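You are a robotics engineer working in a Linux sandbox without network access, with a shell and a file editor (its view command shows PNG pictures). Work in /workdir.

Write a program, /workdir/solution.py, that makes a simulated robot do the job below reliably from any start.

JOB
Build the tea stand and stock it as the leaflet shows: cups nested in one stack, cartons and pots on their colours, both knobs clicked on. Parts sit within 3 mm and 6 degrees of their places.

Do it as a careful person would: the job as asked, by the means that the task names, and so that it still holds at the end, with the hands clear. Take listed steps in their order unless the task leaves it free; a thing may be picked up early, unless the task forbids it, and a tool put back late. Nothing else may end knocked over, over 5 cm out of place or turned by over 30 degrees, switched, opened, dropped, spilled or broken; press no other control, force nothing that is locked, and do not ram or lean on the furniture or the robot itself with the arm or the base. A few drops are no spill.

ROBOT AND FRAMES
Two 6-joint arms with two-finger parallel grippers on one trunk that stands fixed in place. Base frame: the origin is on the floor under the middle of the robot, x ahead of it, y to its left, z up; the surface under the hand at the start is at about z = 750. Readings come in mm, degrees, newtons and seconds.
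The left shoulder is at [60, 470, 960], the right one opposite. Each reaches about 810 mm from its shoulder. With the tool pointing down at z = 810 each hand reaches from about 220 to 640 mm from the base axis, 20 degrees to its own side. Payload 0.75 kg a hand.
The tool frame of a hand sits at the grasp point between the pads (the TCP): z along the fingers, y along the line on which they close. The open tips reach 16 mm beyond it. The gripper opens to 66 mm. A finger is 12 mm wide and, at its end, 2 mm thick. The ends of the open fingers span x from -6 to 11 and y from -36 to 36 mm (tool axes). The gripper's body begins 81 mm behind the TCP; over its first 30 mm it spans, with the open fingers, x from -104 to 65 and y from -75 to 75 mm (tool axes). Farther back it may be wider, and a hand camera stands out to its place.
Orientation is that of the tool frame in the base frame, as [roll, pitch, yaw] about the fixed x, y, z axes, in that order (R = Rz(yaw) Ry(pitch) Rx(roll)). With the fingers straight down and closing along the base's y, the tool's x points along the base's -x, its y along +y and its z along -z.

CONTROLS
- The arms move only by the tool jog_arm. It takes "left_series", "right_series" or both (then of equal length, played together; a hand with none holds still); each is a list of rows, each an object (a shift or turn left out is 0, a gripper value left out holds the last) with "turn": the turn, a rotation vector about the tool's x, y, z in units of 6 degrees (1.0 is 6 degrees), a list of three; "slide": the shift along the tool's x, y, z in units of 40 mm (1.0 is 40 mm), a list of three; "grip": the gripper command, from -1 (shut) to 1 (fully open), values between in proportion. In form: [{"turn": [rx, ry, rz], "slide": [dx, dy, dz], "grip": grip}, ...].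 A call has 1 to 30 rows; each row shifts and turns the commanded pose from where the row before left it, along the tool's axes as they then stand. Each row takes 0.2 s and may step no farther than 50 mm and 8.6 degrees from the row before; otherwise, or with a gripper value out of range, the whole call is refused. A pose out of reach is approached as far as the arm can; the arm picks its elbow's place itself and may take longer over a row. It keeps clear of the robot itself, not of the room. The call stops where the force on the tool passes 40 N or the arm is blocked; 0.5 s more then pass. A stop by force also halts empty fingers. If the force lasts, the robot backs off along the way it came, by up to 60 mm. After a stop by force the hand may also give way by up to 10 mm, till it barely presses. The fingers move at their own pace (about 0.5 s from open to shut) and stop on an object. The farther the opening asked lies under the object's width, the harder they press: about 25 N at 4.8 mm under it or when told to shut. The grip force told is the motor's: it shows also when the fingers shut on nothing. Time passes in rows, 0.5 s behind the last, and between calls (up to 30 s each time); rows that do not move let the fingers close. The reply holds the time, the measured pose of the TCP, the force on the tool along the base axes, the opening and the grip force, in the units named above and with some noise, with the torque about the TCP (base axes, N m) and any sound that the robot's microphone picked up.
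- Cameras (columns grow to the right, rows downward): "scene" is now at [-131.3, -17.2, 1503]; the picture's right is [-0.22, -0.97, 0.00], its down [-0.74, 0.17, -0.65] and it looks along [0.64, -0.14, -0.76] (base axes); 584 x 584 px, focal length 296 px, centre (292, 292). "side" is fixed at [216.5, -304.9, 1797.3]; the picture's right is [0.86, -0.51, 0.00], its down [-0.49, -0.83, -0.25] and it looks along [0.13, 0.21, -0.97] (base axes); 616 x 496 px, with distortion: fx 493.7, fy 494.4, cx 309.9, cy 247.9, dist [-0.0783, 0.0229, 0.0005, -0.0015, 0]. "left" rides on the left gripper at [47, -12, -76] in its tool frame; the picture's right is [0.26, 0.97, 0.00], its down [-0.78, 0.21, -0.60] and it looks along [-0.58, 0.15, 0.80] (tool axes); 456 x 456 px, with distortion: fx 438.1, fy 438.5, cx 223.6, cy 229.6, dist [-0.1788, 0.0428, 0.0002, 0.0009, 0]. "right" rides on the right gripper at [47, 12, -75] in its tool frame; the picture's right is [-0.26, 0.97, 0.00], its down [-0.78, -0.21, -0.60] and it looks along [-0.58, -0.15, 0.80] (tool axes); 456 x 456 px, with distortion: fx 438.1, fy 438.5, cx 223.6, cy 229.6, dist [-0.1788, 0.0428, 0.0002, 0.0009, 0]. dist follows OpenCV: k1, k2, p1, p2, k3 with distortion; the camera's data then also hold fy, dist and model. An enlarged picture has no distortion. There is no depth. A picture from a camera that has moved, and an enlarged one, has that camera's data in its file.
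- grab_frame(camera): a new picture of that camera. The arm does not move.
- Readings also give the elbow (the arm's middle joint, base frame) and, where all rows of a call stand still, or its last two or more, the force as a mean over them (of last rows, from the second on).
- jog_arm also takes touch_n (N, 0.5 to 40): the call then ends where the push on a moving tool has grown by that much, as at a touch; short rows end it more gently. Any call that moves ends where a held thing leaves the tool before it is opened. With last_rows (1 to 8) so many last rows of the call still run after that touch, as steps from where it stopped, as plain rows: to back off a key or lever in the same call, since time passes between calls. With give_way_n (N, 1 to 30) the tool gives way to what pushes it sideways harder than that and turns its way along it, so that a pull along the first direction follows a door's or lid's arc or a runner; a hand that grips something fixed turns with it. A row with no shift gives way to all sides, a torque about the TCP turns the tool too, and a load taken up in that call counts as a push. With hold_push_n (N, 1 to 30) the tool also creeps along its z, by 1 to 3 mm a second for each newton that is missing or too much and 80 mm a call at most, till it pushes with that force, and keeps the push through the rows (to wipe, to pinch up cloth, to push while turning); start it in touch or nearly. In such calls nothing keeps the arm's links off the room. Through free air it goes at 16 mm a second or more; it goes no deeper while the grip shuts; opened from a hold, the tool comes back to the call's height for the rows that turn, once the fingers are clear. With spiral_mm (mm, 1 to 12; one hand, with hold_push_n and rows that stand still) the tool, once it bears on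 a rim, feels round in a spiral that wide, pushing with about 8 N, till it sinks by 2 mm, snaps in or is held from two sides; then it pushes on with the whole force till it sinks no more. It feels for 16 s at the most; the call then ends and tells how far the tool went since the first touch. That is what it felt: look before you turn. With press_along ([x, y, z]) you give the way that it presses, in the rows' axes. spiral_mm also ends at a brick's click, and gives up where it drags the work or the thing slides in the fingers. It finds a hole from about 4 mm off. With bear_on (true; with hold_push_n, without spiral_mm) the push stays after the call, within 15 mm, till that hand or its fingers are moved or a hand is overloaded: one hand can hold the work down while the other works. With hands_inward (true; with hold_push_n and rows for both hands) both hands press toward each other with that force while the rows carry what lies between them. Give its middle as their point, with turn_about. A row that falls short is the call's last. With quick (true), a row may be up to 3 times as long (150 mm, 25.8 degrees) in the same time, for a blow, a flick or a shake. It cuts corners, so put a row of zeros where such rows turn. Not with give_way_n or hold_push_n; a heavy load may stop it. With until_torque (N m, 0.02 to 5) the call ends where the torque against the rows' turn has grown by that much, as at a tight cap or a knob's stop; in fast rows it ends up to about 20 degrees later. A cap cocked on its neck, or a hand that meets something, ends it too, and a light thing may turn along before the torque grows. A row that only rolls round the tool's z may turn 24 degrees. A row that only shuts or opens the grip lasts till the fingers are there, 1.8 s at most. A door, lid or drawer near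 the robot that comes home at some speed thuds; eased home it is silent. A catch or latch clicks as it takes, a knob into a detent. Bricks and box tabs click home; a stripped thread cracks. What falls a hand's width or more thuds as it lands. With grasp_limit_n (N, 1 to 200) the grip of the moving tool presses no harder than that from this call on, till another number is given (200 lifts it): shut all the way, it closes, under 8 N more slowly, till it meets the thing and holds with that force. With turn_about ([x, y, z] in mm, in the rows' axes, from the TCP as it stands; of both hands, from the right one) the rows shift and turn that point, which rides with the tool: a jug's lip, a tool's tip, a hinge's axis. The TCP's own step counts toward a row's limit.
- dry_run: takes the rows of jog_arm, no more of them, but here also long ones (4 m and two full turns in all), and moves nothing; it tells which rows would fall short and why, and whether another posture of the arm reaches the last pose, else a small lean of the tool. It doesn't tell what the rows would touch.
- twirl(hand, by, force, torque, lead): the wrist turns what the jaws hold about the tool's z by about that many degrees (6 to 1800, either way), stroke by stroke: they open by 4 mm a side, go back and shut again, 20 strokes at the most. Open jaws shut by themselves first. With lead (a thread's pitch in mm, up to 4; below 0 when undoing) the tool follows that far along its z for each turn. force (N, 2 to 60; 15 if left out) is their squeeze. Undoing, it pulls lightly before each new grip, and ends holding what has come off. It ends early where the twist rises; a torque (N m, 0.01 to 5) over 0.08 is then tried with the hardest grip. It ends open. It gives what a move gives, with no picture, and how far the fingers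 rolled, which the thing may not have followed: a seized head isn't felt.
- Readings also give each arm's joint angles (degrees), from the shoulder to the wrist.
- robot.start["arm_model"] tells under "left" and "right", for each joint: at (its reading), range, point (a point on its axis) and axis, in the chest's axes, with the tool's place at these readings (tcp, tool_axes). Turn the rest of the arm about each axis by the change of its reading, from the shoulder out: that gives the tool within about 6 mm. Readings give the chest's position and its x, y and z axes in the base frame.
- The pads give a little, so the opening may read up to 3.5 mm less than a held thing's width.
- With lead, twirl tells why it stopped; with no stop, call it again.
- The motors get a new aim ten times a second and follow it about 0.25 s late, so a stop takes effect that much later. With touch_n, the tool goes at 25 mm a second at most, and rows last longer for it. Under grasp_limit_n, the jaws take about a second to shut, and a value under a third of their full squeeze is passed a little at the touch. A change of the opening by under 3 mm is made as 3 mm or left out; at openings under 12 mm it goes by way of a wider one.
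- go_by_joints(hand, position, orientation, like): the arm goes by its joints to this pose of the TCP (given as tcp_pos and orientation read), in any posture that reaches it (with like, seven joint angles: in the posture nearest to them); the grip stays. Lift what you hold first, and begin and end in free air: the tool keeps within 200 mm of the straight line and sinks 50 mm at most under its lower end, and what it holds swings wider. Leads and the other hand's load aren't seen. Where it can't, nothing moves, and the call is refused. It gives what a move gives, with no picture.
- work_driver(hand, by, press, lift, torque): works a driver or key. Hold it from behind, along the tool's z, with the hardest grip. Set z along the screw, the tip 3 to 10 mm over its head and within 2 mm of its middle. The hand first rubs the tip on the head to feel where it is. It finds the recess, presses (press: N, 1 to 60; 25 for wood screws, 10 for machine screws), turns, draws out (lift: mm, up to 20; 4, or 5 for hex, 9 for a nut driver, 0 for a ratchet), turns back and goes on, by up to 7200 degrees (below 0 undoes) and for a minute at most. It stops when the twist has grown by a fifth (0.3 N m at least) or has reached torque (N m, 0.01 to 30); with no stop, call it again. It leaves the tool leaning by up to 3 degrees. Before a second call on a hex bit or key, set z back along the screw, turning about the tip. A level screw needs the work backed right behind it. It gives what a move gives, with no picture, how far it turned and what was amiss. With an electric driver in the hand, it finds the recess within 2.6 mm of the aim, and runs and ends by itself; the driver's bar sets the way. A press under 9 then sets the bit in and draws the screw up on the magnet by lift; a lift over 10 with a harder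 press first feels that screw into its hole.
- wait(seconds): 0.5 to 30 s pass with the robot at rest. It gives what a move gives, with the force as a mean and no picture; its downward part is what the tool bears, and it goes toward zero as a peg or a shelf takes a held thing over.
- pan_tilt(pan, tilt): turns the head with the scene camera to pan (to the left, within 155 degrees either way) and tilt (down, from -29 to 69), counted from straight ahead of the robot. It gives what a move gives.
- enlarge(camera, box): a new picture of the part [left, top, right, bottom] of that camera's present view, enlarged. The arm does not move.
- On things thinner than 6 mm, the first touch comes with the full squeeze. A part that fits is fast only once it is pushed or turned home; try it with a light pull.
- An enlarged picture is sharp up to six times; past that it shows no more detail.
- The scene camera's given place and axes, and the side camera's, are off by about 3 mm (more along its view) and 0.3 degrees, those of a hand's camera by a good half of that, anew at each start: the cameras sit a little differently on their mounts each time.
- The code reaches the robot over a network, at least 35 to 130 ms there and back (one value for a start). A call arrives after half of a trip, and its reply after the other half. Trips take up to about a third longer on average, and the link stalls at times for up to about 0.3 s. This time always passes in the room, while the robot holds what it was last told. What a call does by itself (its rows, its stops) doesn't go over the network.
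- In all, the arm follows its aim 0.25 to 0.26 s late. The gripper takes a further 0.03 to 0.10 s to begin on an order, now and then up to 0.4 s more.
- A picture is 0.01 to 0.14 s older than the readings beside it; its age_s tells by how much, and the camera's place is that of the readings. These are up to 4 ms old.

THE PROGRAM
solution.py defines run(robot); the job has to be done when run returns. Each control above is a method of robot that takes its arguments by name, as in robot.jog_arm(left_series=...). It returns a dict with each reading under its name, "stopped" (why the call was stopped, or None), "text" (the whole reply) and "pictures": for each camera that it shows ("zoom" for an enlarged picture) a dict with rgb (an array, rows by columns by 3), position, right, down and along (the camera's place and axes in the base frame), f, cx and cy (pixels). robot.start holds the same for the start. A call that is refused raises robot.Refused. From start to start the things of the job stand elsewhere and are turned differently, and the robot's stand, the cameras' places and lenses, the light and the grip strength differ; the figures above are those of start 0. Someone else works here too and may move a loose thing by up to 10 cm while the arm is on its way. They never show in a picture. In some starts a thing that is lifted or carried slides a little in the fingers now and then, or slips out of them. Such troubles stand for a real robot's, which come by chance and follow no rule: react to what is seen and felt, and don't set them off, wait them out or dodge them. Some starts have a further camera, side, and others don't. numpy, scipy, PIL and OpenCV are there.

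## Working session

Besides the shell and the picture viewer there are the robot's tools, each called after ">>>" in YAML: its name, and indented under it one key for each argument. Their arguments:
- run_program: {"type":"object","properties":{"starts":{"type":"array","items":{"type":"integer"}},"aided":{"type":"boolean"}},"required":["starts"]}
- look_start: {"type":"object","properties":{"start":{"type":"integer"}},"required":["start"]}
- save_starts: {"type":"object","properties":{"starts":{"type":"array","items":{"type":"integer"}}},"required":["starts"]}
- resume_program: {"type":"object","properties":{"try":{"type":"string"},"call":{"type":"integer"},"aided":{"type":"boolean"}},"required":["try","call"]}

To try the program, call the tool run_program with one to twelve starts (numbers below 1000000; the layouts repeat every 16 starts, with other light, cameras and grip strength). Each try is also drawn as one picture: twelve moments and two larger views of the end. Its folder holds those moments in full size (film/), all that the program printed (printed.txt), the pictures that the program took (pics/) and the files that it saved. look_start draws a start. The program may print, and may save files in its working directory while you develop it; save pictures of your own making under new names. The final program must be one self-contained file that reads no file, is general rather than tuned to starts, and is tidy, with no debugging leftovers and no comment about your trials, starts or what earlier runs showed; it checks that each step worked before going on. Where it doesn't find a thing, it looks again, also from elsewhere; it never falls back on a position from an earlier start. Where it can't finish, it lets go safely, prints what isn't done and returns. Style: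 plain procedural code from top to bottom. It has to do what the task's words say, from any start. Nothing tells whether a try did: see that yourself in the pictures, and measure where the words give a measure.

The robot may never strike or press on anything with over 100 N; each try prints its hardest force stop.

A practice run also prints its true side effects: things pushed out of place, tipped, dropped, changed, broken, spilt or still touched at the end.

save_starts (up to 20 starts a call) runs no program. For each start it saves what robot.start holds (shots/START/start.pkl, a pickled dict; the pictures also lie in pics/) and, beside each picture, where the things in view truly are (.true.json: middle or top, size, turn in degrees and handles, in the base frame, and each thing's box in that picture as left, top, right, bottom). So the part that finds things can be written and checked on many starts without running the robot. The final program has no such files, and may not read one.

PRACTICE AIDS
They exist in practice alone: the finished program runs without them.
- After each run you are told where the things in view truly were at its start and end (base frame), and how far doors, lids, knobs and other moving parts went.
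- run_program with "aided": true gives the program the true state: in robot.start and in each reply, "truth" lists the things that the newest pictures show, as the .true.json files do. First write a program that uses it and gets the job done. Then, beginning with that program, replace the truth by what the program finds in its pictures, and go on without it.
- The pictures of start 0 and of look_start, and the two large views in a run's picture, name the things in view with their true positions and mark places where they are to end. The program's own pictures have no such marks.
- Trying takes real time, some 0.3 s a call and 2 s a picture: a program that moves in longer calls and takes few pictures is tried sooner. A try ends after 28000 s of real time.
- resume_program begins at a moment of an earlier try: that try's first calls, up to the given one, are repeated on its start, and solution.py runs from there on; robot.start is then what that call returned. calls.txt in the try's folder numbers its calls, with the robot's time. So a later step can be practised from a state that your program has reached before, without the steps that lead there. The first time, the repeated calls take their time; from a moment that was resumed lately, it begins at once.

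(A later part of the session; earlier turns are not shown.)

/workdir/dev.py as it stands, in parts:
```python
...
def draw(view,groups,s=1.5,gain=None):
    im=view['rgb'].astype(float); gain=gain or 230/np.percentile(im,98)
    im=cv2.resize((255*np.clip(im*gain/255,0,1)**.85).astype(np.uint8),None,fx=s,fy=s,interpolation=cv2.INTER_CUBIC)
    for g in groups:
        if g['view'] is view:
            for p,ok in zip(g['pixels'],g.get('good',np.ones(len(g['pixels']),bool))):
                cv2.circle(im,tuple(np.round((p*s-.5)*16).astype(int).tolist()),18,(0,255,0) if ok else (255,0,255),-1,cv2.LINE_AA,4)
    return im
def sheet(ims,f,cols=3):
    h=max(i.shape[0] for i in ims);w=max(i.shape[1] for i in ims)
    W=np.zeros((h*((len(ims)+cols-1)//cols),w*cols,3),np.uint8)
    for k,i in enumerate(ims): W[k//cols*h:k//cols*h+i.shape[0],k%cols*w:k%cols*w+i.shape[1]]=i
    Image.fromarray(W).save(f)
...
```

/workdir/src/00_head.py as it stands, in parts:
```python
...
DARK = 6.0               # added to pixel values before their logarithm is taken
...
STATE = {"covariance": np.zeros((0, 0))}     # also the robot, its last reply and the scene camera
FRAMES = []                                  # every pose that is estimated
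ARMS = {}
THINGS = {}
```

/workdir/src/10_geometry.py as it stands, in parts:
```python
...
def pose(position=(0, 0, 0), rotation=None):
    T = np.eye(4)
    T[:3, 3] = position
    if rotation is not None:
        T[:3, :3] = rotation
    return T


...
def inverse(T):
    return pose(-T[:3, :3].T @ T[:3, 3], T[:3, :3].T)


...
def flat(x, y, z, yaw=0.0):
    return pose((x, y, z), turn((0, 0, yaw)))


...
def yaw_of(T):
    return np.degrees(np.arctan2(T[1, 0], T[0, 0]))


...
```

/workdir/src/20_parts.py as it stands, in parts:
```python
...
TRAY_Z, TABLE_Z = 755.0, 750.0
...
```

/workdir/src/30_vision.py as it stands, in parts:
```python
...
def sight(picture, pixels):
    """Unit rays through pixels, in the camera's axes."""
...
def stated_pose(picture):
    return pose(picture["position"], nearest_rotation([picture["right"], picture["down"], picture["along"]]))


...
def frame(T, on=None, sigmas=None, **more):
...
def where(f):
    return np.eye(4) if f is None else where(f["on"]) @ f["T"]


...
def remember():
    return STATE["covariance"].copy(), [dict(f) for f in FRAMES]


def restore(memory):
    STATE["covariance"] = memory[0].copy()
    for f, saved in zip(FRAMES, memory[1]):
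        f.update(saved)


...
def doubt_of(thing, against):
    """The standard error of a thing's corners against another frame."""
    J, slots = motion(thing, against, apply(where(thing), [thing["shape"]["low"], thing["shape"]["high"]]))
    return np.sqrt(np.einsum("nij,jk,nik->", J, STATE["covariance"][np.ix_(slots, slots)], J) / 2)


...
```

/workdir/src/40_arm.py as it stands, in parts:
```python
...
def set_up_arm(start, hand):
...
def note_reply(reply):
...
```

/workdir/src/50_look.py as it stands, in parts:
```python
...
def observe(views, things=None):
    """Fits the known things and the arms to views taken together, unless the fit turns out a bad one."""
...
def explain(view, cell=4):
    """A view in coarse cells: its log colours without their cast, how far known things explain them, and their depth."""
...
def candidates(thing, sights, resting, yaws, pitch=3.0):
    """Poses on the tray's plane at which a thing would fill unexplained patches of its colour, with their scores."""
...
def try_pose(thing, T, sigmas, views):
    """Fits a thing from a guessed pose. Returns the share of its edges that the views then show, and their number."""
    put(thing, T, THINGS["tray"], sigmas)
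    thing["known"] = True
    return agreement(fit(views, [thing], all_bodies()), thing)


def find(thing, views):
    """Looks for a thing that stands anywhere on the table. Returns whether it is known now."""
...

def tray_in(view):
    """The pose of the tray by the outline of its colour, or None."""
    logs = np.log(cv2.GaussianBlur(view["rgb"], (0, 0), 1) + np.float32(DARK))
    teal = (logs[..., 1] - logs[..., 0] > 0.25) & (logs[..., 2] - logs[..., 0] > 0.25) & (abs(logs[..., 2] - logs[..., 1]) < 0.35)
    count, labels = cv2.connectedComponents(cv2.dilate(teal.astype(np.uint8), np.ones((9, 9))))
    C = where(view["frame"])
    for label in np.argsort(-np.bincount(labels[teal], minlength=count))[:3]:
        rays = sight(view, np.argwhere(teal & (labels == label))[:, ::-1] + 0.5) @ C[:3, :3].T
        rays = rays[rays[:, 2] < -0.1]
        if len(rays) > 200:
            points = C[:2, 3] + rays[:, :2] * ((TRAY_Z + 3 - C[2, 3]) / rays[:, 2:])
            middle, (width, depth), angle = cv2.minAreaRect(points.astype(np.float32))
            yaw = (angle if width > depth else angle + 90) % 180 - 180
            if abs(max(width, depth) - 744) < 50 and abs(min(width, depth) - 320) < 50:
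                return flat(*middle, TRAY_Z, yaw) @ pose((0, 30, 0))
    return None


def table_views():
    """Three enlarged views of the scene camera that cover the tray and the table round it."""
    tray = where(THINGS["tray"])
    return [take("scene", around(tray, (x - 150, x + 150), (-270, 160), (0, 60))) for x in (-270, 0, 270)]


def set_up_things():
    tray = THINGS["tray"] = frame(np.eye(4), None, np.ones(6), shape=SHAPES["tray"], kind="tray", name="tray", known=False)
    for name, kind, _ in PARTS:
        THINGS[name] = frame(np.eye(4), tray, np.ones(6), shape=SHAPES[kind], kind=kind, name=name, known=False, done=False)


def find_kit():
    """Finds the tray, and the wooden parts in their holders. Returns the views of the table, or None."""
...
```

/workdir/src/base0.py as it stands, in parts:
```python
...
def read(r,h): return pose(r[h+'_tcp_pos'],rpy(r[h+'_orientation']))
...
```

>>> run_program:
  starts: [8,9,10,11,12,13,14,15]

```text
start 8: the program ran to its end; ended at 10 s after 6 calls; force stops 0; side effects: none; picture: runs/016_start8/film.png
truly, at the start (base frame, mm): stand base middle [463.0, 42.0, 768.0], turned -90.0 degrees; long wall middle [370.0, 42.0, 783.0], turned -90.0 degrees; long wall middle [317.0, 43.0, 783.0], turned -90.0 degrees; short divider middle [513.0, -163.0, 788.0], turned -90.0 degrees; short divider middle [513.0, -203.0, 788.0], turned -90.0 degrees; tall end panel middle [513.0, -243.0, 833.0], turned -90.0 degrees; tall end panel middle [513.0, -283.0, 833.0], turned -90.0 degrees; top rail middle [566.0, 41.0, 776.0], turned -90.0 degrees; small tea cup middle [356.0, 384.0, 786.0], turned -61.0 degrees; small tea cup middle [453.0, 343.0, 786.0], turned 81.0 degrees; small tea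 cup middle [552.0, 336.0, 786.0], turned -87.0 degrees; small tea cup middle [328.0, 265.0, 786.0], turned -90.0 degrees; small tea cup middle [423.0, 264.0, 786.0], turned -90.0 degrees; tea carton middle [391.0, -223.0, 794.0], turned -90.0 degrees; tea carton middle [388.0, -305.0, 794.0], turned -108.0 degrees; tea carton middle [363.0, -153.0, 794.0], turned -167.0 degrees
truly, at the end (base frame, mm): stand base middle [463.0, 42.0, 768.0], turned -90.0 degrees; long wall middle [370.0, 42.0, 783.0], turned -90.0 degrees; long wall middle [317.0, 43.0, 783.0], turned -90.0 degrees; short divider middle [513.0, -163.0, 788.0], turned -90.0 degrees; short divider middle [513.0, -203.0, 788.0], turned -90.0 degrees; tall end panel middle [513.0, -243.0, 833.0], turned -90.0 degrees; tall end panel middle [513.0, -283.0, 833.0], turned -90.0 degrees; top rail middle [566.0, 41.0, 776.0], turned -90.0 degrees; small tea cup middle [356.0, 384.0, 786.0], turned -61.0 degrees; small tea cup middle [453.0, 343.0, 786.0], turned 81.0 degrees; small tea cup middle [552.0, 336.0, 786.0], turned -87.0 degrees; small tea cup middle [328.0, 265.0, 786.0], turned -90.0 degrees; small tea cup middle [423.0, 264.0, 786.0], turned -90.0 degrees; tea carton middle [391.0, -223.0, 794.0], turned -90.0 degrees; tea carton middle [388.0, -305.0, 794.0], turned -108.0 degrees; tea carton middle [363.0, -153.0, 794.0], turned -167.0 degrees
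[463.03563816  45.36917614 755.        ] -90.2036361694336

start 9: the program ran to its end; ended at 10 s after 6 calls; force stops 0; side effects: none; picture: runs/016_start9/film.png
truly, at the start (base frame, mm): stand base middle [484.0, 38.0, 768.0], turned -90.0 degrees; long wall middle [391.0, 37.0, 783.0], turned -90.0 degrees; long wall middle [338.0, 37.0, 783.0], turned -90.0 degrees; short divider middle [535.0, -167.0, 788.0], turned -90.0 degrees; short divider middle [535.0, -207.0, 788.0], turned -90.0 degrees; tall end panel middle [535.0, -247.0, 833.0], turned -90.0 degrees; tall end panel middle [535.0, -287.0, 833.0], turned -90.0 degrees; top rail middle [587.0, 38.0, 776.0], turned -90.0 degrees; small tea cup middle [328.0, 368.0, 786.0], turned 17.0 degrees; small tea cup middle [453.0, 353.0, 786.0], turned -90.0 degrees; small tea cup middle [553.0, 353.0, 786.0], turned -90.0 degrees; small tea cup middle [348.0, 259.0, 786.0], turned -90.0 degrees; small tea cup middle [443.0, 260.0, 786.0], turned -90.0 degrees; tea carton middle [413.0, -228.0, 794.0], turned -90.0 degrees; tea carton middle [413.0, -288.0, 794.0], turned -90.0 degrees; tea carton middle [434.0, -172.0, 794.0], turned -72.0 degrees
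truly, at the end (base frame, mm): stand base middle [484.0, 38.0, 768.0], turned -90.0 degrees; long wall middle [391.0, 37.0, 783.0], turned -90.0 degrees; long wall middle [338.0, 37.0, 783.0], turned -90.0 degrees; short divider middle [535.0, -167.0, 788.0], turned -90.0 degrees; short divider middle [535.0, -207.0, 788.0], turned -90.0 degrees; tall end panel middle [535.0, -247.0, 833.0], turned -90.0 degrees; tall end panel middle [535.0, -287.0, 833.0], turned -90.0 degrees; top rail middle [587.0, 38.0, 776.0], turned -90.0 degrees; small tea cup middle [328.0, 368.0, 786.0], turned 17.0 degrees; small tea cup middle [453.0, 353.0, 786.0], turned -90.0 degrees; small tea cup middle [553.0, 353.0, 786.0], turned -90.0 degrees; small tea cup middle [348.0, 259.0, 786.0], turned -90.0 degrees; small tea cup middle [443.0, 260.0, 786.0], turned -90.0 degrees; tea carton middle [413.0, -228.0, 794.0], turned -90.0 degrees; tea carton middle [413.0, -288.0, 794.0], turned -90.0 degrees; tea carton middle [434.0, -172.0, 794.0], turned -72.0 degrees
[489.13671874  38.42714222 755.        ] -89.99868299928494

start 10: the program ran to its end; ended at 9 s after 6 calls; force stops 0; side effects: none; picture: runs/016_start10/film.png
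truly, at the start (base frame, mm): stand base middle [534.0, -90.0, 768.0], turned -90.0 degrees; long wall middle [441.0, -90.0, 783.0], turned -90.0 degrees; long wall middle [388.0, -90.0, 783.0], turned -90.0 degrees; short divider middle [585.0, -295.0, 788.0], turned -90.0 degrees; short divider middle [585.0, -335.0, 788.0], turned -90.0 degrees; tall end panel middle [585.0, -375.0, 833.0], turned -90.0 degrees; tall end panel middle [585.0, -415.0, 833.0], turned -90.0 degrees; top rail middle [637.0, -90.0, 776.0], turned -90.0 degrees; small tea cup middle [371.0, 228.0, 786.0], turned -56.0 degrees; small tea cup middle [503.0, 225.0, 786.0], turned -90.0 degrees; small tea cup middle [602.0, 193.0, 786.0], turned -73.0 degrees; small tea cup middle [398.0, 132.0, 786.0], turned -90.0 degrees; small tea cup middle [493.0, 132.0, 786.0], turned -90.0 degrees; tea carton middle [450.0, -380.0, 794.0], turned 90.0 degrees; tea carton middle [387.0, -416.0, 794.0], turned 8.0 degrees; tea carton middle [463.0, -295.0, 794.0], turned -90.0 degrees
truly, at the end (base frame, mm): stand base middle [534.0, -90.0, 768.0], turned -90.0 degrees; long wall middle [441.0, -90.0, 783.0], turned -90.0 degrees; long wall middle [388.0, -90.0, 783.0], turned -90.0 degrees; short divider middle [585.0, -295.0, 788.0], turned -90.0 degrees; short divider middle [585.0, -335.0, 788.0], turned -90.0 degrees; tall end panel middle [585.0, -375.0, 833.0], turned -90.0 degrees; tall end panel middle [585.0, -415.0, 833.0], turned -90.0 degrees; top rail middle [637.0, -90.0, 776.0], turned -90.0 degrees; small tea cup middle [371.0, 228.0, 786.0], turned -56.0 degrees; small tea cup middle [503.0, 225.0, 786.0], turned -90.0 degrees; small tea cup middle [602.0, 193.0, 786.0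], turned -73.0 degrees; small tea cup middle [398.0, 132.0, 786.0], turned -90.0 degrees; small tea cup middle [493.0, 132.0, 786.0], turned -90.0 degrees; tea carton middle [450.0, -380.0, 794.0], turned 90.0 degrees; tea carton middle [387.0, -416.0, 794.0], turned 8.0 degrees; tea carton middle [463.0, -295.0, 794.0], turned -90.0 degrees
[534.46034249 -88.18925995 755.        ] -89.63914039731026

start 11: the program ran to its end; ended at 9 s after 6 calls; force stops 0; side effects: none; picture: runs/016_start11/film.png
truly, at the start (base frame, mm): stand base middle [484.0, 60.0, 768.0], turned -90.0 degrees; long wall middle [391.0, 60.0, 783.0], turned -90.0 degrees; long wall middle [338.0, 60.0, 783.0], turned -90.0 degrees; short divider middle [535.0, -145.0, 788.0], turned -90.0 degrees; short divider middle [535.0, -185.0, 788.0], turned -90.0 degrees; tall end panel middle [535.0, -225.0, 833.0], turned -90.0 degrees; tall end panel middle [535.0, -265.0, 833.0], turned -90.0 degrees; top rail middle [587.0, 60.0, 776.0], turned -90.0 degrees; small tea cup middle [353.0, 375.0, 786.0], turned -90.0 degrees; small tea cup middle [445.0, 401.0, 786.0], turned -87.0 degrees; small tea cup middle [565.0, 354.0, 786.0], turned 74.0 degrees; small tea cup middle [348.0, 282.0, 786.0], turned -90.0 degrees; small tea cup middle [443.0, 282.0, 786.0], turned -90.0 degrees; tea carton middle [413.0, -205.0, 794.0], turned -90.0 degrees; tea carton middle [413.0, -265.0, 794.0], turned -90.0 degrees; tea carton middle [413.0, -145.0, 794.0], turned -90.0 degrees
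truly, at the end (base frame, mm): stand base middle [484.0, 60.0, 768.0], turned -90.0 degrees; long wall middle [391.0, 60.0, 783.0], turned -90.0 degrees; long wall middle [338.0, 60.0, 783.0], turned -90.0 degrees; short divider middle [535.0, -145.0, 788.0], turned -90.0 degrees; short divider middle [535.0, -185.0, 788.0], turned -90.0 degrees; tall end panel middle [535.0, -225.0, 833.0], turned -90.0 degrees; tall end panel middle [535.0, -265.0, 833.0], turned -90.0 degrees; top rail middle [587.0, 60.0, 776.0], turned -90.0 degrees; small tea cup middle [353.0, 375.0, 786.0], turned -90.0 degrees; small tea cup middle [445.0, 401.0, 786.0], turned -87.0 degrees; small tea cup middle [565.0, 354.0, 786.0], turned 74.0 degrees; small tea cup middle [348.0, 282.0, 786.0], turned -90.0 degrees; small tea cup middle [443.0, 282.0, 786.0], turned -90.0 degrees; tea carton middle [413.0, -205.0, 794.0], turned -90.0 degrees; tea carton middle [413.0, -265.0, 794.0], turned -90.0 degrees; tea carton middle [413.0, -145.0, 794.0], turned -90.0 degrees
[480.77684807  62.56650592 755.        ] -89.95976833999157

start 12: the program crashed; ended at 10 s after 3 calls; force stops 0; side effects: none; picture: runs/016_start12/film.png
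truly, at the start (base frame, mm): stand base middle [533.0, -56.0, 768.0], turned 91.0 degrees; long wall middle [441.0, -40.0, 783.0], turned -90.0 degrees; long wall middle [388.0, -40.0, 783.0], turned -90.0 degrees; short divider middle [585.0, -245.0, 788.0], turned -90.0 degrees; short divider middle [585.0, -285.0, 788.0], turned -90.0 degrees; tall end panel middle [585.0, -325.0, 833.0], turned -90.0 degrees; tall end panel middle [585.0, -365.0, 833.0], turned -90.0 degrees; top rail middle [637.0, -40.0, 776.0], turned -90.0 degrees; small tea cup middle [383.0, 273.0, 786.0], turned 52.0 degrees; small tea cup middle [519.0, 282.0, 786.0], turned -166.0 degrees; small tea cup middle [618.0, 263.0, 786.0], turned -81.0 degrees; small tea cup middle [389.0, 174.0, 786.0], turned 5.0 degrees; small tea cup middle [481.0, 162.0, 786.0], turned 16.0 degrees; tea carton middle [326.0, -68.0, 789.0], turned -5.0 degrees; tea carton middle [469.0, -301.0, 794.0], turned -118.0 degrees; tea carton middle [463.0, -245.0, 794.0], turned -90.0 degrees
truly, at the end (base frame, mm): stand base middle [533.0, -56.0, 768.0], turned 91.0 degrees; long wall middle [441.0, -40.0, 783.0], turned -90.0 degrees; long wall middle [388.0, -40.0, 783.0], turned -90.0 degrees; short divider middle [585.0, -245.0, 788.0], turned -90.0 degrees; short divider middle [585.0, -285.0, 788.0], turned -90.0 degrees; tall end panel middle [585.0, -325.0, 833.0], turned -90.0 degrees; tall end panel middle [585.0, -365.0, 833.0], turned -90.0 degrees; top rail middle [637.0, -40.0, 776.0], turned -90.0 degrees; small tea cup middle [383.0, 273.0, 786.0], turned 52.0 degrees; small tea cup middle [519.0, 282.0, 786.0], turned -166.0 degrees; small tea cup middle [618.0, 263.0, 786.0],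 turned -81.0 degrees; small tea cup middle [389.0, 174.0, 786.0], turned 5.0 degrees; small tea cup middle [481.0, 162.0, 786.0], turned 16.0 degrees; tea carton middle [326.0, -68.0, 789.0], turned -5.0 degrees; tea carton middle [469.0, -301.0, 794.0], turned -118.0 degrees; tea carton middle [463.0, -245.0, 794.0], turned -90.0 degrees
Traceback (most recent call last):
  File "solution.py", line 1016, in run
    wide=take('scene'); T=tray_in(wide); print(T[:3,3],yaw_of(T))
                                               ~^^^^^^
TypeError: 'NoneType' object is not subscriptable

start 13: the program ran to its end; ended at 10 s after 6 calls; force stops 0; side effects: none; picture: runs/016_start13/film.png
truly, at the start (base frame, mm): stand base middle [534.0, -32.0, 768.0], turned -90.0 degrees; long wall middle [441.0, -32.0, 783.0], turned -90.0 degrees; long wall middle [388.0, -32.0, 783.0], turned -90.0 degrees; short divider middle [585.0, -237.0, 788.0], turned -90.0 degrees; short divider middle [585.0, -277.0, 788.0], turned -90.0 degrees; tall end panel middle [585.0, -317.0, 833.0], turned -90.0 degrees; tall end panel middle [585.0, -357.0, 833.0], turned -90.0 degrees; top rail middle [637.0, -32.0, 776.0], turned -90.0 degrees; small tea cup middle [376.0, 274.0, 786.0], turned -123.0 degrees; small tea cup middle [503.0, 283.0, 786.0], turned -90.0 degrees; small tea cup middle [603.0, 283.0, 786.0], turned -90.0 degrees; small tea cup middle [398.0, 190.0, 786.0], turned -90.0 degrees; small tea cup middle [493.0, 190.0, 786.0], turned -90.0 degrees; tea carton middle [502.0, -302.0, 794.0], turned -180.0 degrees; tea carton middle [463.0, -357.0, 794.0], turned -90.0 degrees; tea carton middle [429.0, -249.0, 794.0], turned -167.0 degrees
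truly, at the end (base frame, mm): stand base middle [534.0, -32.0, 768.0], turned -90.0 degrees; long wall middle [441.0, -32.0, 783.0], turned -90.0 degrees; long wall middle [388.0, -32.0, 783.0], turned -90.0 degrees; short divider middle [585.0, -237.0, 788.0], turned -90.0 degrees; short divider middle [585.0, -277.0, 788.0], turned -90.0 degrees; tall end panel middle [585.0, -317.0, 833.0], turned -90.0 degrees; tall end panel middle [585.0, -357.0, 833.0], turned -90.0 degrees; top rail middle [637.0, -32.0, 776.0], turned -90.0 degrees; small tea cup middle [376.0, 274.0, 786.0], turned -123.0 degrees; small tea cup middle [503.0, 283.0, 786.0], turned -90.0 degrees; small tea cup middle [603.0, 283.0, 786.0], turned -90.0 degrees; small tea cup middle [398.0, 190.0, 786.0], turned -90.0 degrees; small tea cup middle [493.0, 190.0, 786.0], turned -90.0 degrees; tea carton middle [502.0, -302.0, 794.0], turned -180.0 degrees; tea carton middle [463.0, -357.0, 794.0], turned -90.0 degrees; tea carton middle [429.0, -249.0, 794.0], turned -167.0 degrees
[539.69946348 -36.44019905 755.        ] -90.11502075195314

start 14: the program ran to its end; ended at 9 s after 6 calls; force stops 0; side effects: none; picture: runs/016_start14/film.png
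truly, at the start (base frame, mm): stand base middle [465.0, -92.0, 768.0], turned -91.0 degrees; long wall middle [372.0, -90.0, 783.0], turned -91.0 degrees; long wall middle [319.0, -90.0, 783.0], turned -91.0 degrees; short divider middle [513.0, -297.0, 788.0], turned -91.0 degrees; short divider middle [512.0, -337.0, 788.0], turned -91.0 degrees; tall end panel middle [511.0, -377.0, 833.0], turned -91.0 degrees; tall end panel middle [511.0, -417.0, 833.0], turned -91.0 degrees; top rail middle [568.0, -93.0, 776.0], turned -91.0 degrees; small tea cup middle [338.0, 225.0, 786.0], turned -91.0 degrees; small tea cup middle [438.0, 224.0, 786.0], turned -91.0 degrees; small tea cup middle [538.0, 222.0, 786.0], turned -91.0 degrees; small tea cup middle [332.0, 132.0, 786.0], turned -91.0 degrees; small tea cup middle [427.0, 131.0, 786.0], turned -91.0 degrees; tea carton middle [390.0, -356.0, 794.0], turned -91.0 degrees; tea carton middle [414.0, -423.0, 794.0], turned -168.0 degrees; tea carton middle [391.0, -296.0, 794.0], turned -91.0 degrees
truly, at the end (base frame, mm): stand base middle [465.0, -92.0, 768.0], turned -91.0 degrees; long wall middle [372.0, -90.0, 783.0], turned -91.0 degrees; long wall middle [319.0, -90.0, 783.0], turned -91.0 degrees; short divider middle [513.0, -297.0, 788.0], turned -91.0 degrees; short divider middle [512.0, -337.0, 788.0], turned -91.0 degrees; tall end panel middle [511.0, -377.0, 833.0], turned -91.0 degrees; tall end panel middle [511.0, -417.0, 833.0], turned -91.0 degrees; top rail middle [568.0, -93.0, 776.0], turned -91.0 degrees; small tea cup middle [338.0, 225.0, 786.0], turned -91.0 degrees; small tea cup middle [438.0, 224.0, 786.0], turned -91.0 degrees; small tea cup middle [538.0, 222.0, 786.0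], turned -91.0 degrees; small tea cup middle [332.0, 132.0, 786.0], turned -91.0 degrees; small tea cup middle [427.0, 131.0, 786.0], turned -91.0 degrees; tea carton middle [390.0, -356.0, 794.0], turned -91.0 degrees; tea carton middle [414.0, -423.0, 794.0], turned -168.0 degrees; tea carton middle [391.0, -296.0, 794.0], turned -91.0 degrees
[466.52258572 -94.64552865 755.        ] -90.55374908447266

start 15: the program ran to its end; ended at 10 s after 6 calls; force stops 0; side effects: none; picture: runs/016_start15/film.png
truly, at the start (base frame, mm): stand base middle [518.0, 15.0, 768.0], turned -92.0 degrees; long wall middle [425.0, 17.0, 783.0], turned -92.0 degrees; long wall middle [372.0, 19.0, 783.0], turned -92.0 degrees; short divider middle [564.0, -191.0, 788.0], turned -92.0 degrees; short divider middle [562.0, -231.0, 788.0], turned -92.0 degrees; tall end panel middle [561.0, -271.0, 833.0], turned -92.0 degrees; tall end panel middle [560.0, -311.0, 833.0], turned -92.0 degrees; top rail middle [621.0, 12.0, 776.0], turned -92.0 degrees; small tea cup middle [387.0, 349.0, 786.0], turned 97.0 degrees; small tea cup middle [496.0, 331.0, 786.0], turned -92.0 degrees; small tea cup middle [579.0, 331.0, 786.0], turned -81.0 degrees; small tea cup middle [401.0, 253.0, 786.0], turned 14.0 degrees; small tea cup middle [483.0, 238.0, 786.0], turned -92.0 degrees; tea carton middle [458.0, -243.0, 794.0], turned -91.0 degrees; tea carton middle [438.0, -308.0, 794.0], turned -92.0 degrees; tea carton middle [442.0, -188.0, 794.0], turned -92.0 degrees
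truly, at the end (base frame, mm): stand base middle [518.0, 15.0, 768.0], turned -92.0 degrees; long wall middle [425.0, 17.0, 783.0], turned -92.0 degrees; long wall middle [372.0, 19.0, 783.0], turned -92.0 degrees; short divider middle [564.0, -191.0, 788.0], turned -92.0 degrees; short divider middle [562.0, -231.0, 788.0], turned -92.0 degrees; tall end panel middle [561.0, -271.0, 833.0], turned -92.0 degrees; tall end panel middle [560.0, -311.0, 833.0], turned -92.0 degrees; top rail middle [621.0, 12.0, 776.0], turned -92.0 degrees; small tea cup middle [387.0, 349.0, 786.0], turned 97.0 degrees; small tea cup middle [496.0, 331.0, 786.0], turned -92.0 degrees; small tea cup middle [579.0, 331.0, 786.0], turned -81.0 degrees; small tea cup middle [401.0, 253.0, 786.0], turned 14.0 degrees; small tea cup middle [483.0, 238.0, 786.0], turned -92.0 degrees; tea carton middle [458.0, -243.0, 794.0], turned -91.0 degrees; tea carton middle [438.0, -308.0, 794.0], turned -92.0 degrees; tea carton middle [442.0, -188.0, 794.0], turned -92.0 degrees
[521.50423854  10.8489928  755.        ] -91.671142578125
```

```bash
cd /workdir && ls runs/016_start12 runs/016_start12/pics && cat > tmp/t12.py <<'E'
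exec(open('/workdir/dev.py').read())
f=sorted(glob.glob('runs/016_start12/pics/*scene.png'))[-1]
rgb=np.array(Image.open(f).convert('RGB'))
logs = np.log(cv2.GaussianBlur(rgb, (0, 0), 1) + np.float32(DARK))
teal = (logs[..., 1] - logs[..., 0] > 0.25) & (logs[..., 2] - logs[..., 0] > 0.25) & (abs(logs[..., 2] - logs[..., 1]) < 0.35)
sheet([rgb,np.dstack([teal*255]*3).astype(np.uint8)],'tmp/a.png',2)
E
python tmp/t12.py
```

```text
runs/016_start12:
calls.txt
film
film.png
pics
printed.txt
solution.py

runs/016_start12/pics:
000_left.json
000_left.png
000_right.json
000_right.png
000_scene.json
000_scene.png
000_side.json
000_side.png
004_scene.json
004_scene.png
```

View /workdir/tmp/a.png

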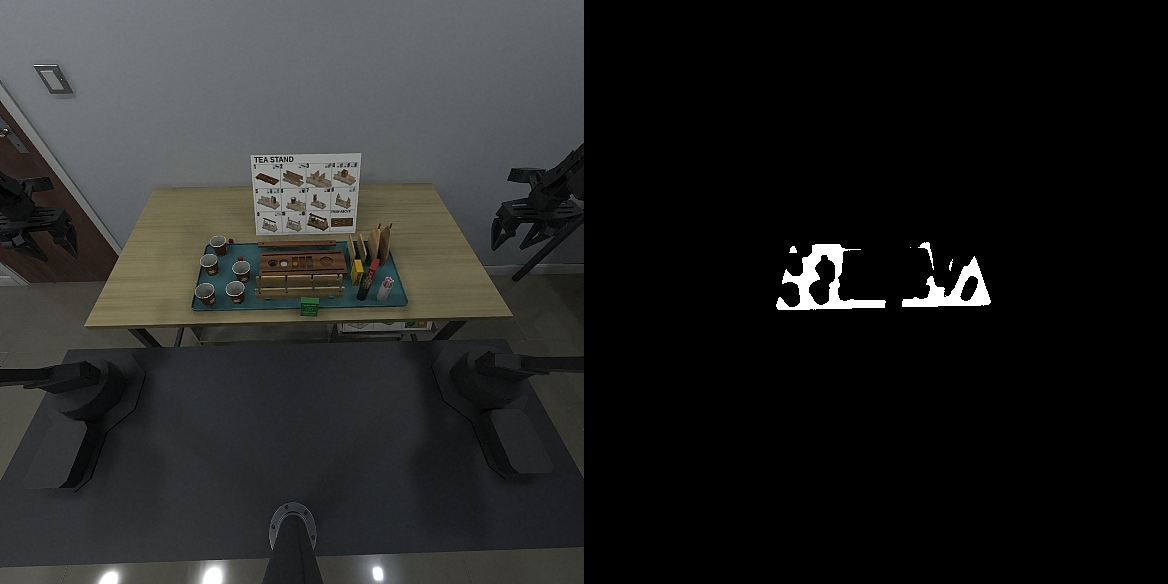

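```bash
cd /workdir && python - <<'E'
import re
s=open('src/50_look.py').read()
a=s.index('def tray_in(view):'); b=s.index('def table_views():')
s=s[:a]+'''def tray_in(view):
    """The pose of the tray by the outline of its colour, or None."""
    logs = np.log(cv2.GaussianBlur(view["rgb"], (0, 0), 1) + np.float32(DARK))
    teal = (logs[..., 1] - logs[..., 0] > 0.25) & (logs[..., 2] - logs[..., 0] > 0.25) & (abs(logs[..., 2] - logs[..., 1]) < 0.35)
    teal = cv2.morphologyEx(teal.astype(np.uint8), cv2.MORPH_OPEN, np.ones((2, 2)), anchor=(0, 0))
    C = where(view["frame"])
    rays = sight(view, np.argwhere(teal)[:, ::-1] + 1.5) @ C[:3, :3].T
    rays = rays[rays[:, 2] < -0.1]
    points = (C[:2, 3] + rays[:, :2] * ((TRAY_Z + 3 - C[2, 3]) / rays[:, 2:])).astype(np.float32)
    for radius in (520, 450, 420) if len(points) > 200 else ():
        centre = np.percentile(points, (3, 97), axis=0).mean(0)
        points = points[norm(points - centre, axis=1) < radius]
        middle, (width, depth), angle = cv2.minAreaRect(points)
        if abs(max(width, depth) - 744) < 50 and abs(min(width, depth) - 320) < 50:
            return flat(*middle, TRAY_Z, (angle if width > depth else angle + 90) % 180 - 180) @ pose((0, 30, 0))
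    return None


'''+s[b:]
open('src/50_look.py','w').write(s)
E
cat > tmp/t_find.py <<'E'
exec(open('/workdir/dev.py').read())
import json
class Fake:
    def __init__(s,views): s.v=list(views)
    def grab_frame(s,camera): return {'pictures':{camera:s.v.pop(0)}}
    def enlarge(s,camera,box): return {'pictures':{'zoom':s.v.pop(0)}}
def load(k):
    f=(glob.glob('runs/01[5-7]_start%d/log.pkl'%k))[-1]
    start,reply,views=pickle.load(open(f,'rb'))
    STATE.clear(); STATE['covariance']=np.zeros((0,0)); FRAMES.clear(); ARMS.clear(); THINGS.clear()
    STATE['robot']=Fake([{k:v for k,v in w.items() if k!='camera'} for w in views])
    for h in ('left','right'): set_up_arm(start,h)
    note_reply(start); note_reply(reply)
    STATE['wide']=start['pictures']
    STATE['scene']=frame(np.eye(4),frame(stated_pose(start['pictures']['scene'])),(3,3,5,.3,.3,.3))
    set_up_things()
if __name__=='__main__':
  for k in map(int,sys.argv[1:]):
    load(k); t=time.process_time()
    views=find_kit()
    print(k,'kit',views is not None,round(time.process_time()-t,2),where(THINGS['base'])[:3,3],yaw_of(where(THINGS['base'])).round(1), THINGS['base']['T'][:3,3])
    for name in ['green carton','red carton','yellow carton']+['cup %d'%i for i in range(1,6)]+['white pot','black pot','knob 1','knob 2']:
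        t=time.process_time(); ok=find(THINGS[name],views)
        print('  ',name,ok,THINGS[name]['T'][:3,3].round(0) if ok else '',yaw_of(THINGS[name]['T']).round(0),round(time.process_time()-t,1))
    G=observe(views)
    sheet([draw(v,G,1) for v in views],'tmp/find%d.png'%k,3)
E
export OMP_NUM_THREADS=1 OPENBLAS_NUM_THREADS=1; python tmp/t_find.py 0
```

```text
0 kit True 1.96 [ 467.5  -142.42  755.04] -91.1 [ 0.26 -0.06  0.04]
   green carton False  0.0 2.1
   red carton False  0.0 2.3
   yellow carton True [229. -47.   0.] 60.0 2.2
   cup 1 True [-315.  -31.   -0.] -0.0 0.7
   cup 2 False  0.0 0.7
   cup 3 False  0.0 0.6
   cup 4 False  0.0 0.7
   cup 5 False  0.0 0.6
   white pot True [ 278. -137.    0.] -0.0 0.5
   black pot False  0.0 0.6
   knob 1 True [-196.   71.   -0.] -0.0 0.6
   knob 2 True [-236.  110.   -0.] -0.0 0.6Traceback (most recent call last):
  File "/workdir/tmp/t_find.py", line 25, in <module>
    G=observe(views)
  File "/workdir/src/50_look.py", line 44, in observe
    groups = fit(views, things + fingers, all_bodies())
  File "/workdir/src/30_vision.py", line 291, in fit
    steady = [t for t in things if t["slot"] is not None and doubt_of(t, THINGS["tray"]) < 2.5]
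                                                             ~~~~~~~~^^^^^^^^^^^^^^^^^^^
  File "/workdir/src/30_vision.py", line 107, in doubt_of
    J, slots = motion(thing, against, apply(where(thing), [thing["shape"]["low"], thing["shape"]["high"]]))
               ~~~~~~^^^^^^^^^^^^^^^^^^^^^^^^^^^^^^^^^^^^^^^^^^^^^^^^^^^^^^^^^^^^^^^^^^^^^^^^^^^^^^^^^^^^^^
  File "/workdir/src/30_vision.py", line 102, in motion
    return np.concatenate(columns, axis=2), np.concatenate(slots)
           ~~~~~~~~~~~~~~^^^^^^^^^^^^^^^^^
ValueError: need at least one array to concatenate
```

```bash
cd /workdir && python - <<'E'
s=open('src/30_vision.py').read()
s=s.replace('''    steady = [t for t in things if t["slot"] is not None and doubt_of(t, THINGS["tray"]) < 2.5]
    steady += [t for t in things if t is THINGS["tray"]]
''','''    steady = [t for t in things if t is THINGS["tray"] or t["slot"] is not None and doubt_of(t, THINGS["tray"]) < 2.5]
''')
open('src/30_vision.py','w').write(s)
E
cat > tmp/t_find2.py <<'E'
__name__='x'
exec(open('/workdir/tmp/t_find.py').read())
load(int(sys.argv[1])); views=find_kit()
sights=[explain(v) for v in views]
ims=[]
for name in ['green carton','red carton','cup 1','black pot']:
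    thing=THINGS[name]
    yaws = [0] if thing["shape"]["round"] else np.arange(0, 180, 12)
    mem=remember()
    for score,T in candidates(thing,sights,np.eye(4),yaws)[:6]:
        L=inverse(where(THINGS['tray']))@T
        r=try_pose(thing, T, (4, 4, 0.3, 0.2, 0.2, 0.2 if thing["shape"]["round"] else 8), views)
        print(name,round(score,2),L[:3,3],yaw_of(L).round(),np.round(r,2),thing['T'][:3,3],yaw_of(thing['T']).round())
        restore(mem)
G=observe(views)
sheet([draw(v,G,1) for v in views]+[cv2.resize(np.dstack([s['explained']*255]*3).astype(np.uint8),None,fx=4,fy=4,interpolation=0) for s in sights],'tmp/a.png',3)
E
export OMP_NUM_THREADS=1 OPENBLAS_NUM_THREADS=1; python tmp/t_find2.py 0
```

```text
green carton 0.36 [277. -52.   0.] 72.0 [ 0.36 30.  ] [268.6  -47.5   -0.01] 82.0
green carton 0.11 [298.  56.   0.] 96.0 [0. 0.] [298.84  56.21   0.  ] 97.0
green carton 0.1 [ -83. -337.   -5.] 84.0 [0. 0.] [ -83. -337.   -5.] 84.0
green carton 0.09 [343.  50.   0.] 72.0 [0.29 2.  ] [344.19  48.87   0.01] 75.0
red carton 0.12 [298.  44.   0.] 84.0 [0.25 6.  ] [308.32  46.42   0.04] 88.0
red carton 0.11 [ -83. -337.   -5.] 84.0 [0. 0.] [ -83. -337.   -5.] 84.0
red carton 0.11 [340. -58.   0.] 72.0 [ 0.36 25.  ] [335.44 -58.75  -0.02] 91.0
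red carton 0.09 [343.  47.   0.] 72.0 [0.25 2.  ] [343.14  46.63   0.01] 75.0
cup 1 0.38 [-317.  -22.    0.] 0.0 [ 0.93 40.  ] [-314.85  -31.16   -0.02] -0.0
cup 1 0.38 [-200.  -91.    0.] 0.0 [ 0.21 12.  ] [-198.77  -98.11   -0.02] -0.0
cup 1 0.37 [-227.  -16.    0.] 0.0 [0.2 8. ] [-223.25  -20.21   -0.02] 0.0
cup 1 0.37 [-209.  188.   -5.] 0.0 [0. 0.] [-208.75  188.07   -5.  ] 0.0
cup 1 0.34 [-341.   86.    0.] 0.0 [ 0.92 35.  ] [-338.03   75.91   -0.04] -0.0
cup 1 0.33 [ 289. -130.    0.] 0.0 [0.02 1.  ] [ 292.08 -129.81    0.01] 0.0
black pot 0.41 [ 379. -271.   -5.] 0.0 [1. 1.] [ 378.29 -270.     -4.99] -0.0
black pot 0.41 [-113. -316.   -5.] 0.0 [0. 0.] [-113. -316.   -5.] 0.0
black pot 0.38 [-332. -283.   -5.] 0.0 [0. 0.] [-332.   -283.     -4.98] -0.0
black pot 0.36 [ -71. -274.   -5.] 0.0 [0. 0.] [ -71. -274.   -5.] 0.0
black pot 0.34 [-233. -301.   -5.] 0.0 [0. 0.] [-233. -301.   -5.] 0.0
black pot 0.32 [ 163. -286.   -5.] 0.0 [0. 0.] [ 163. -286.   -5.] 0.0
```

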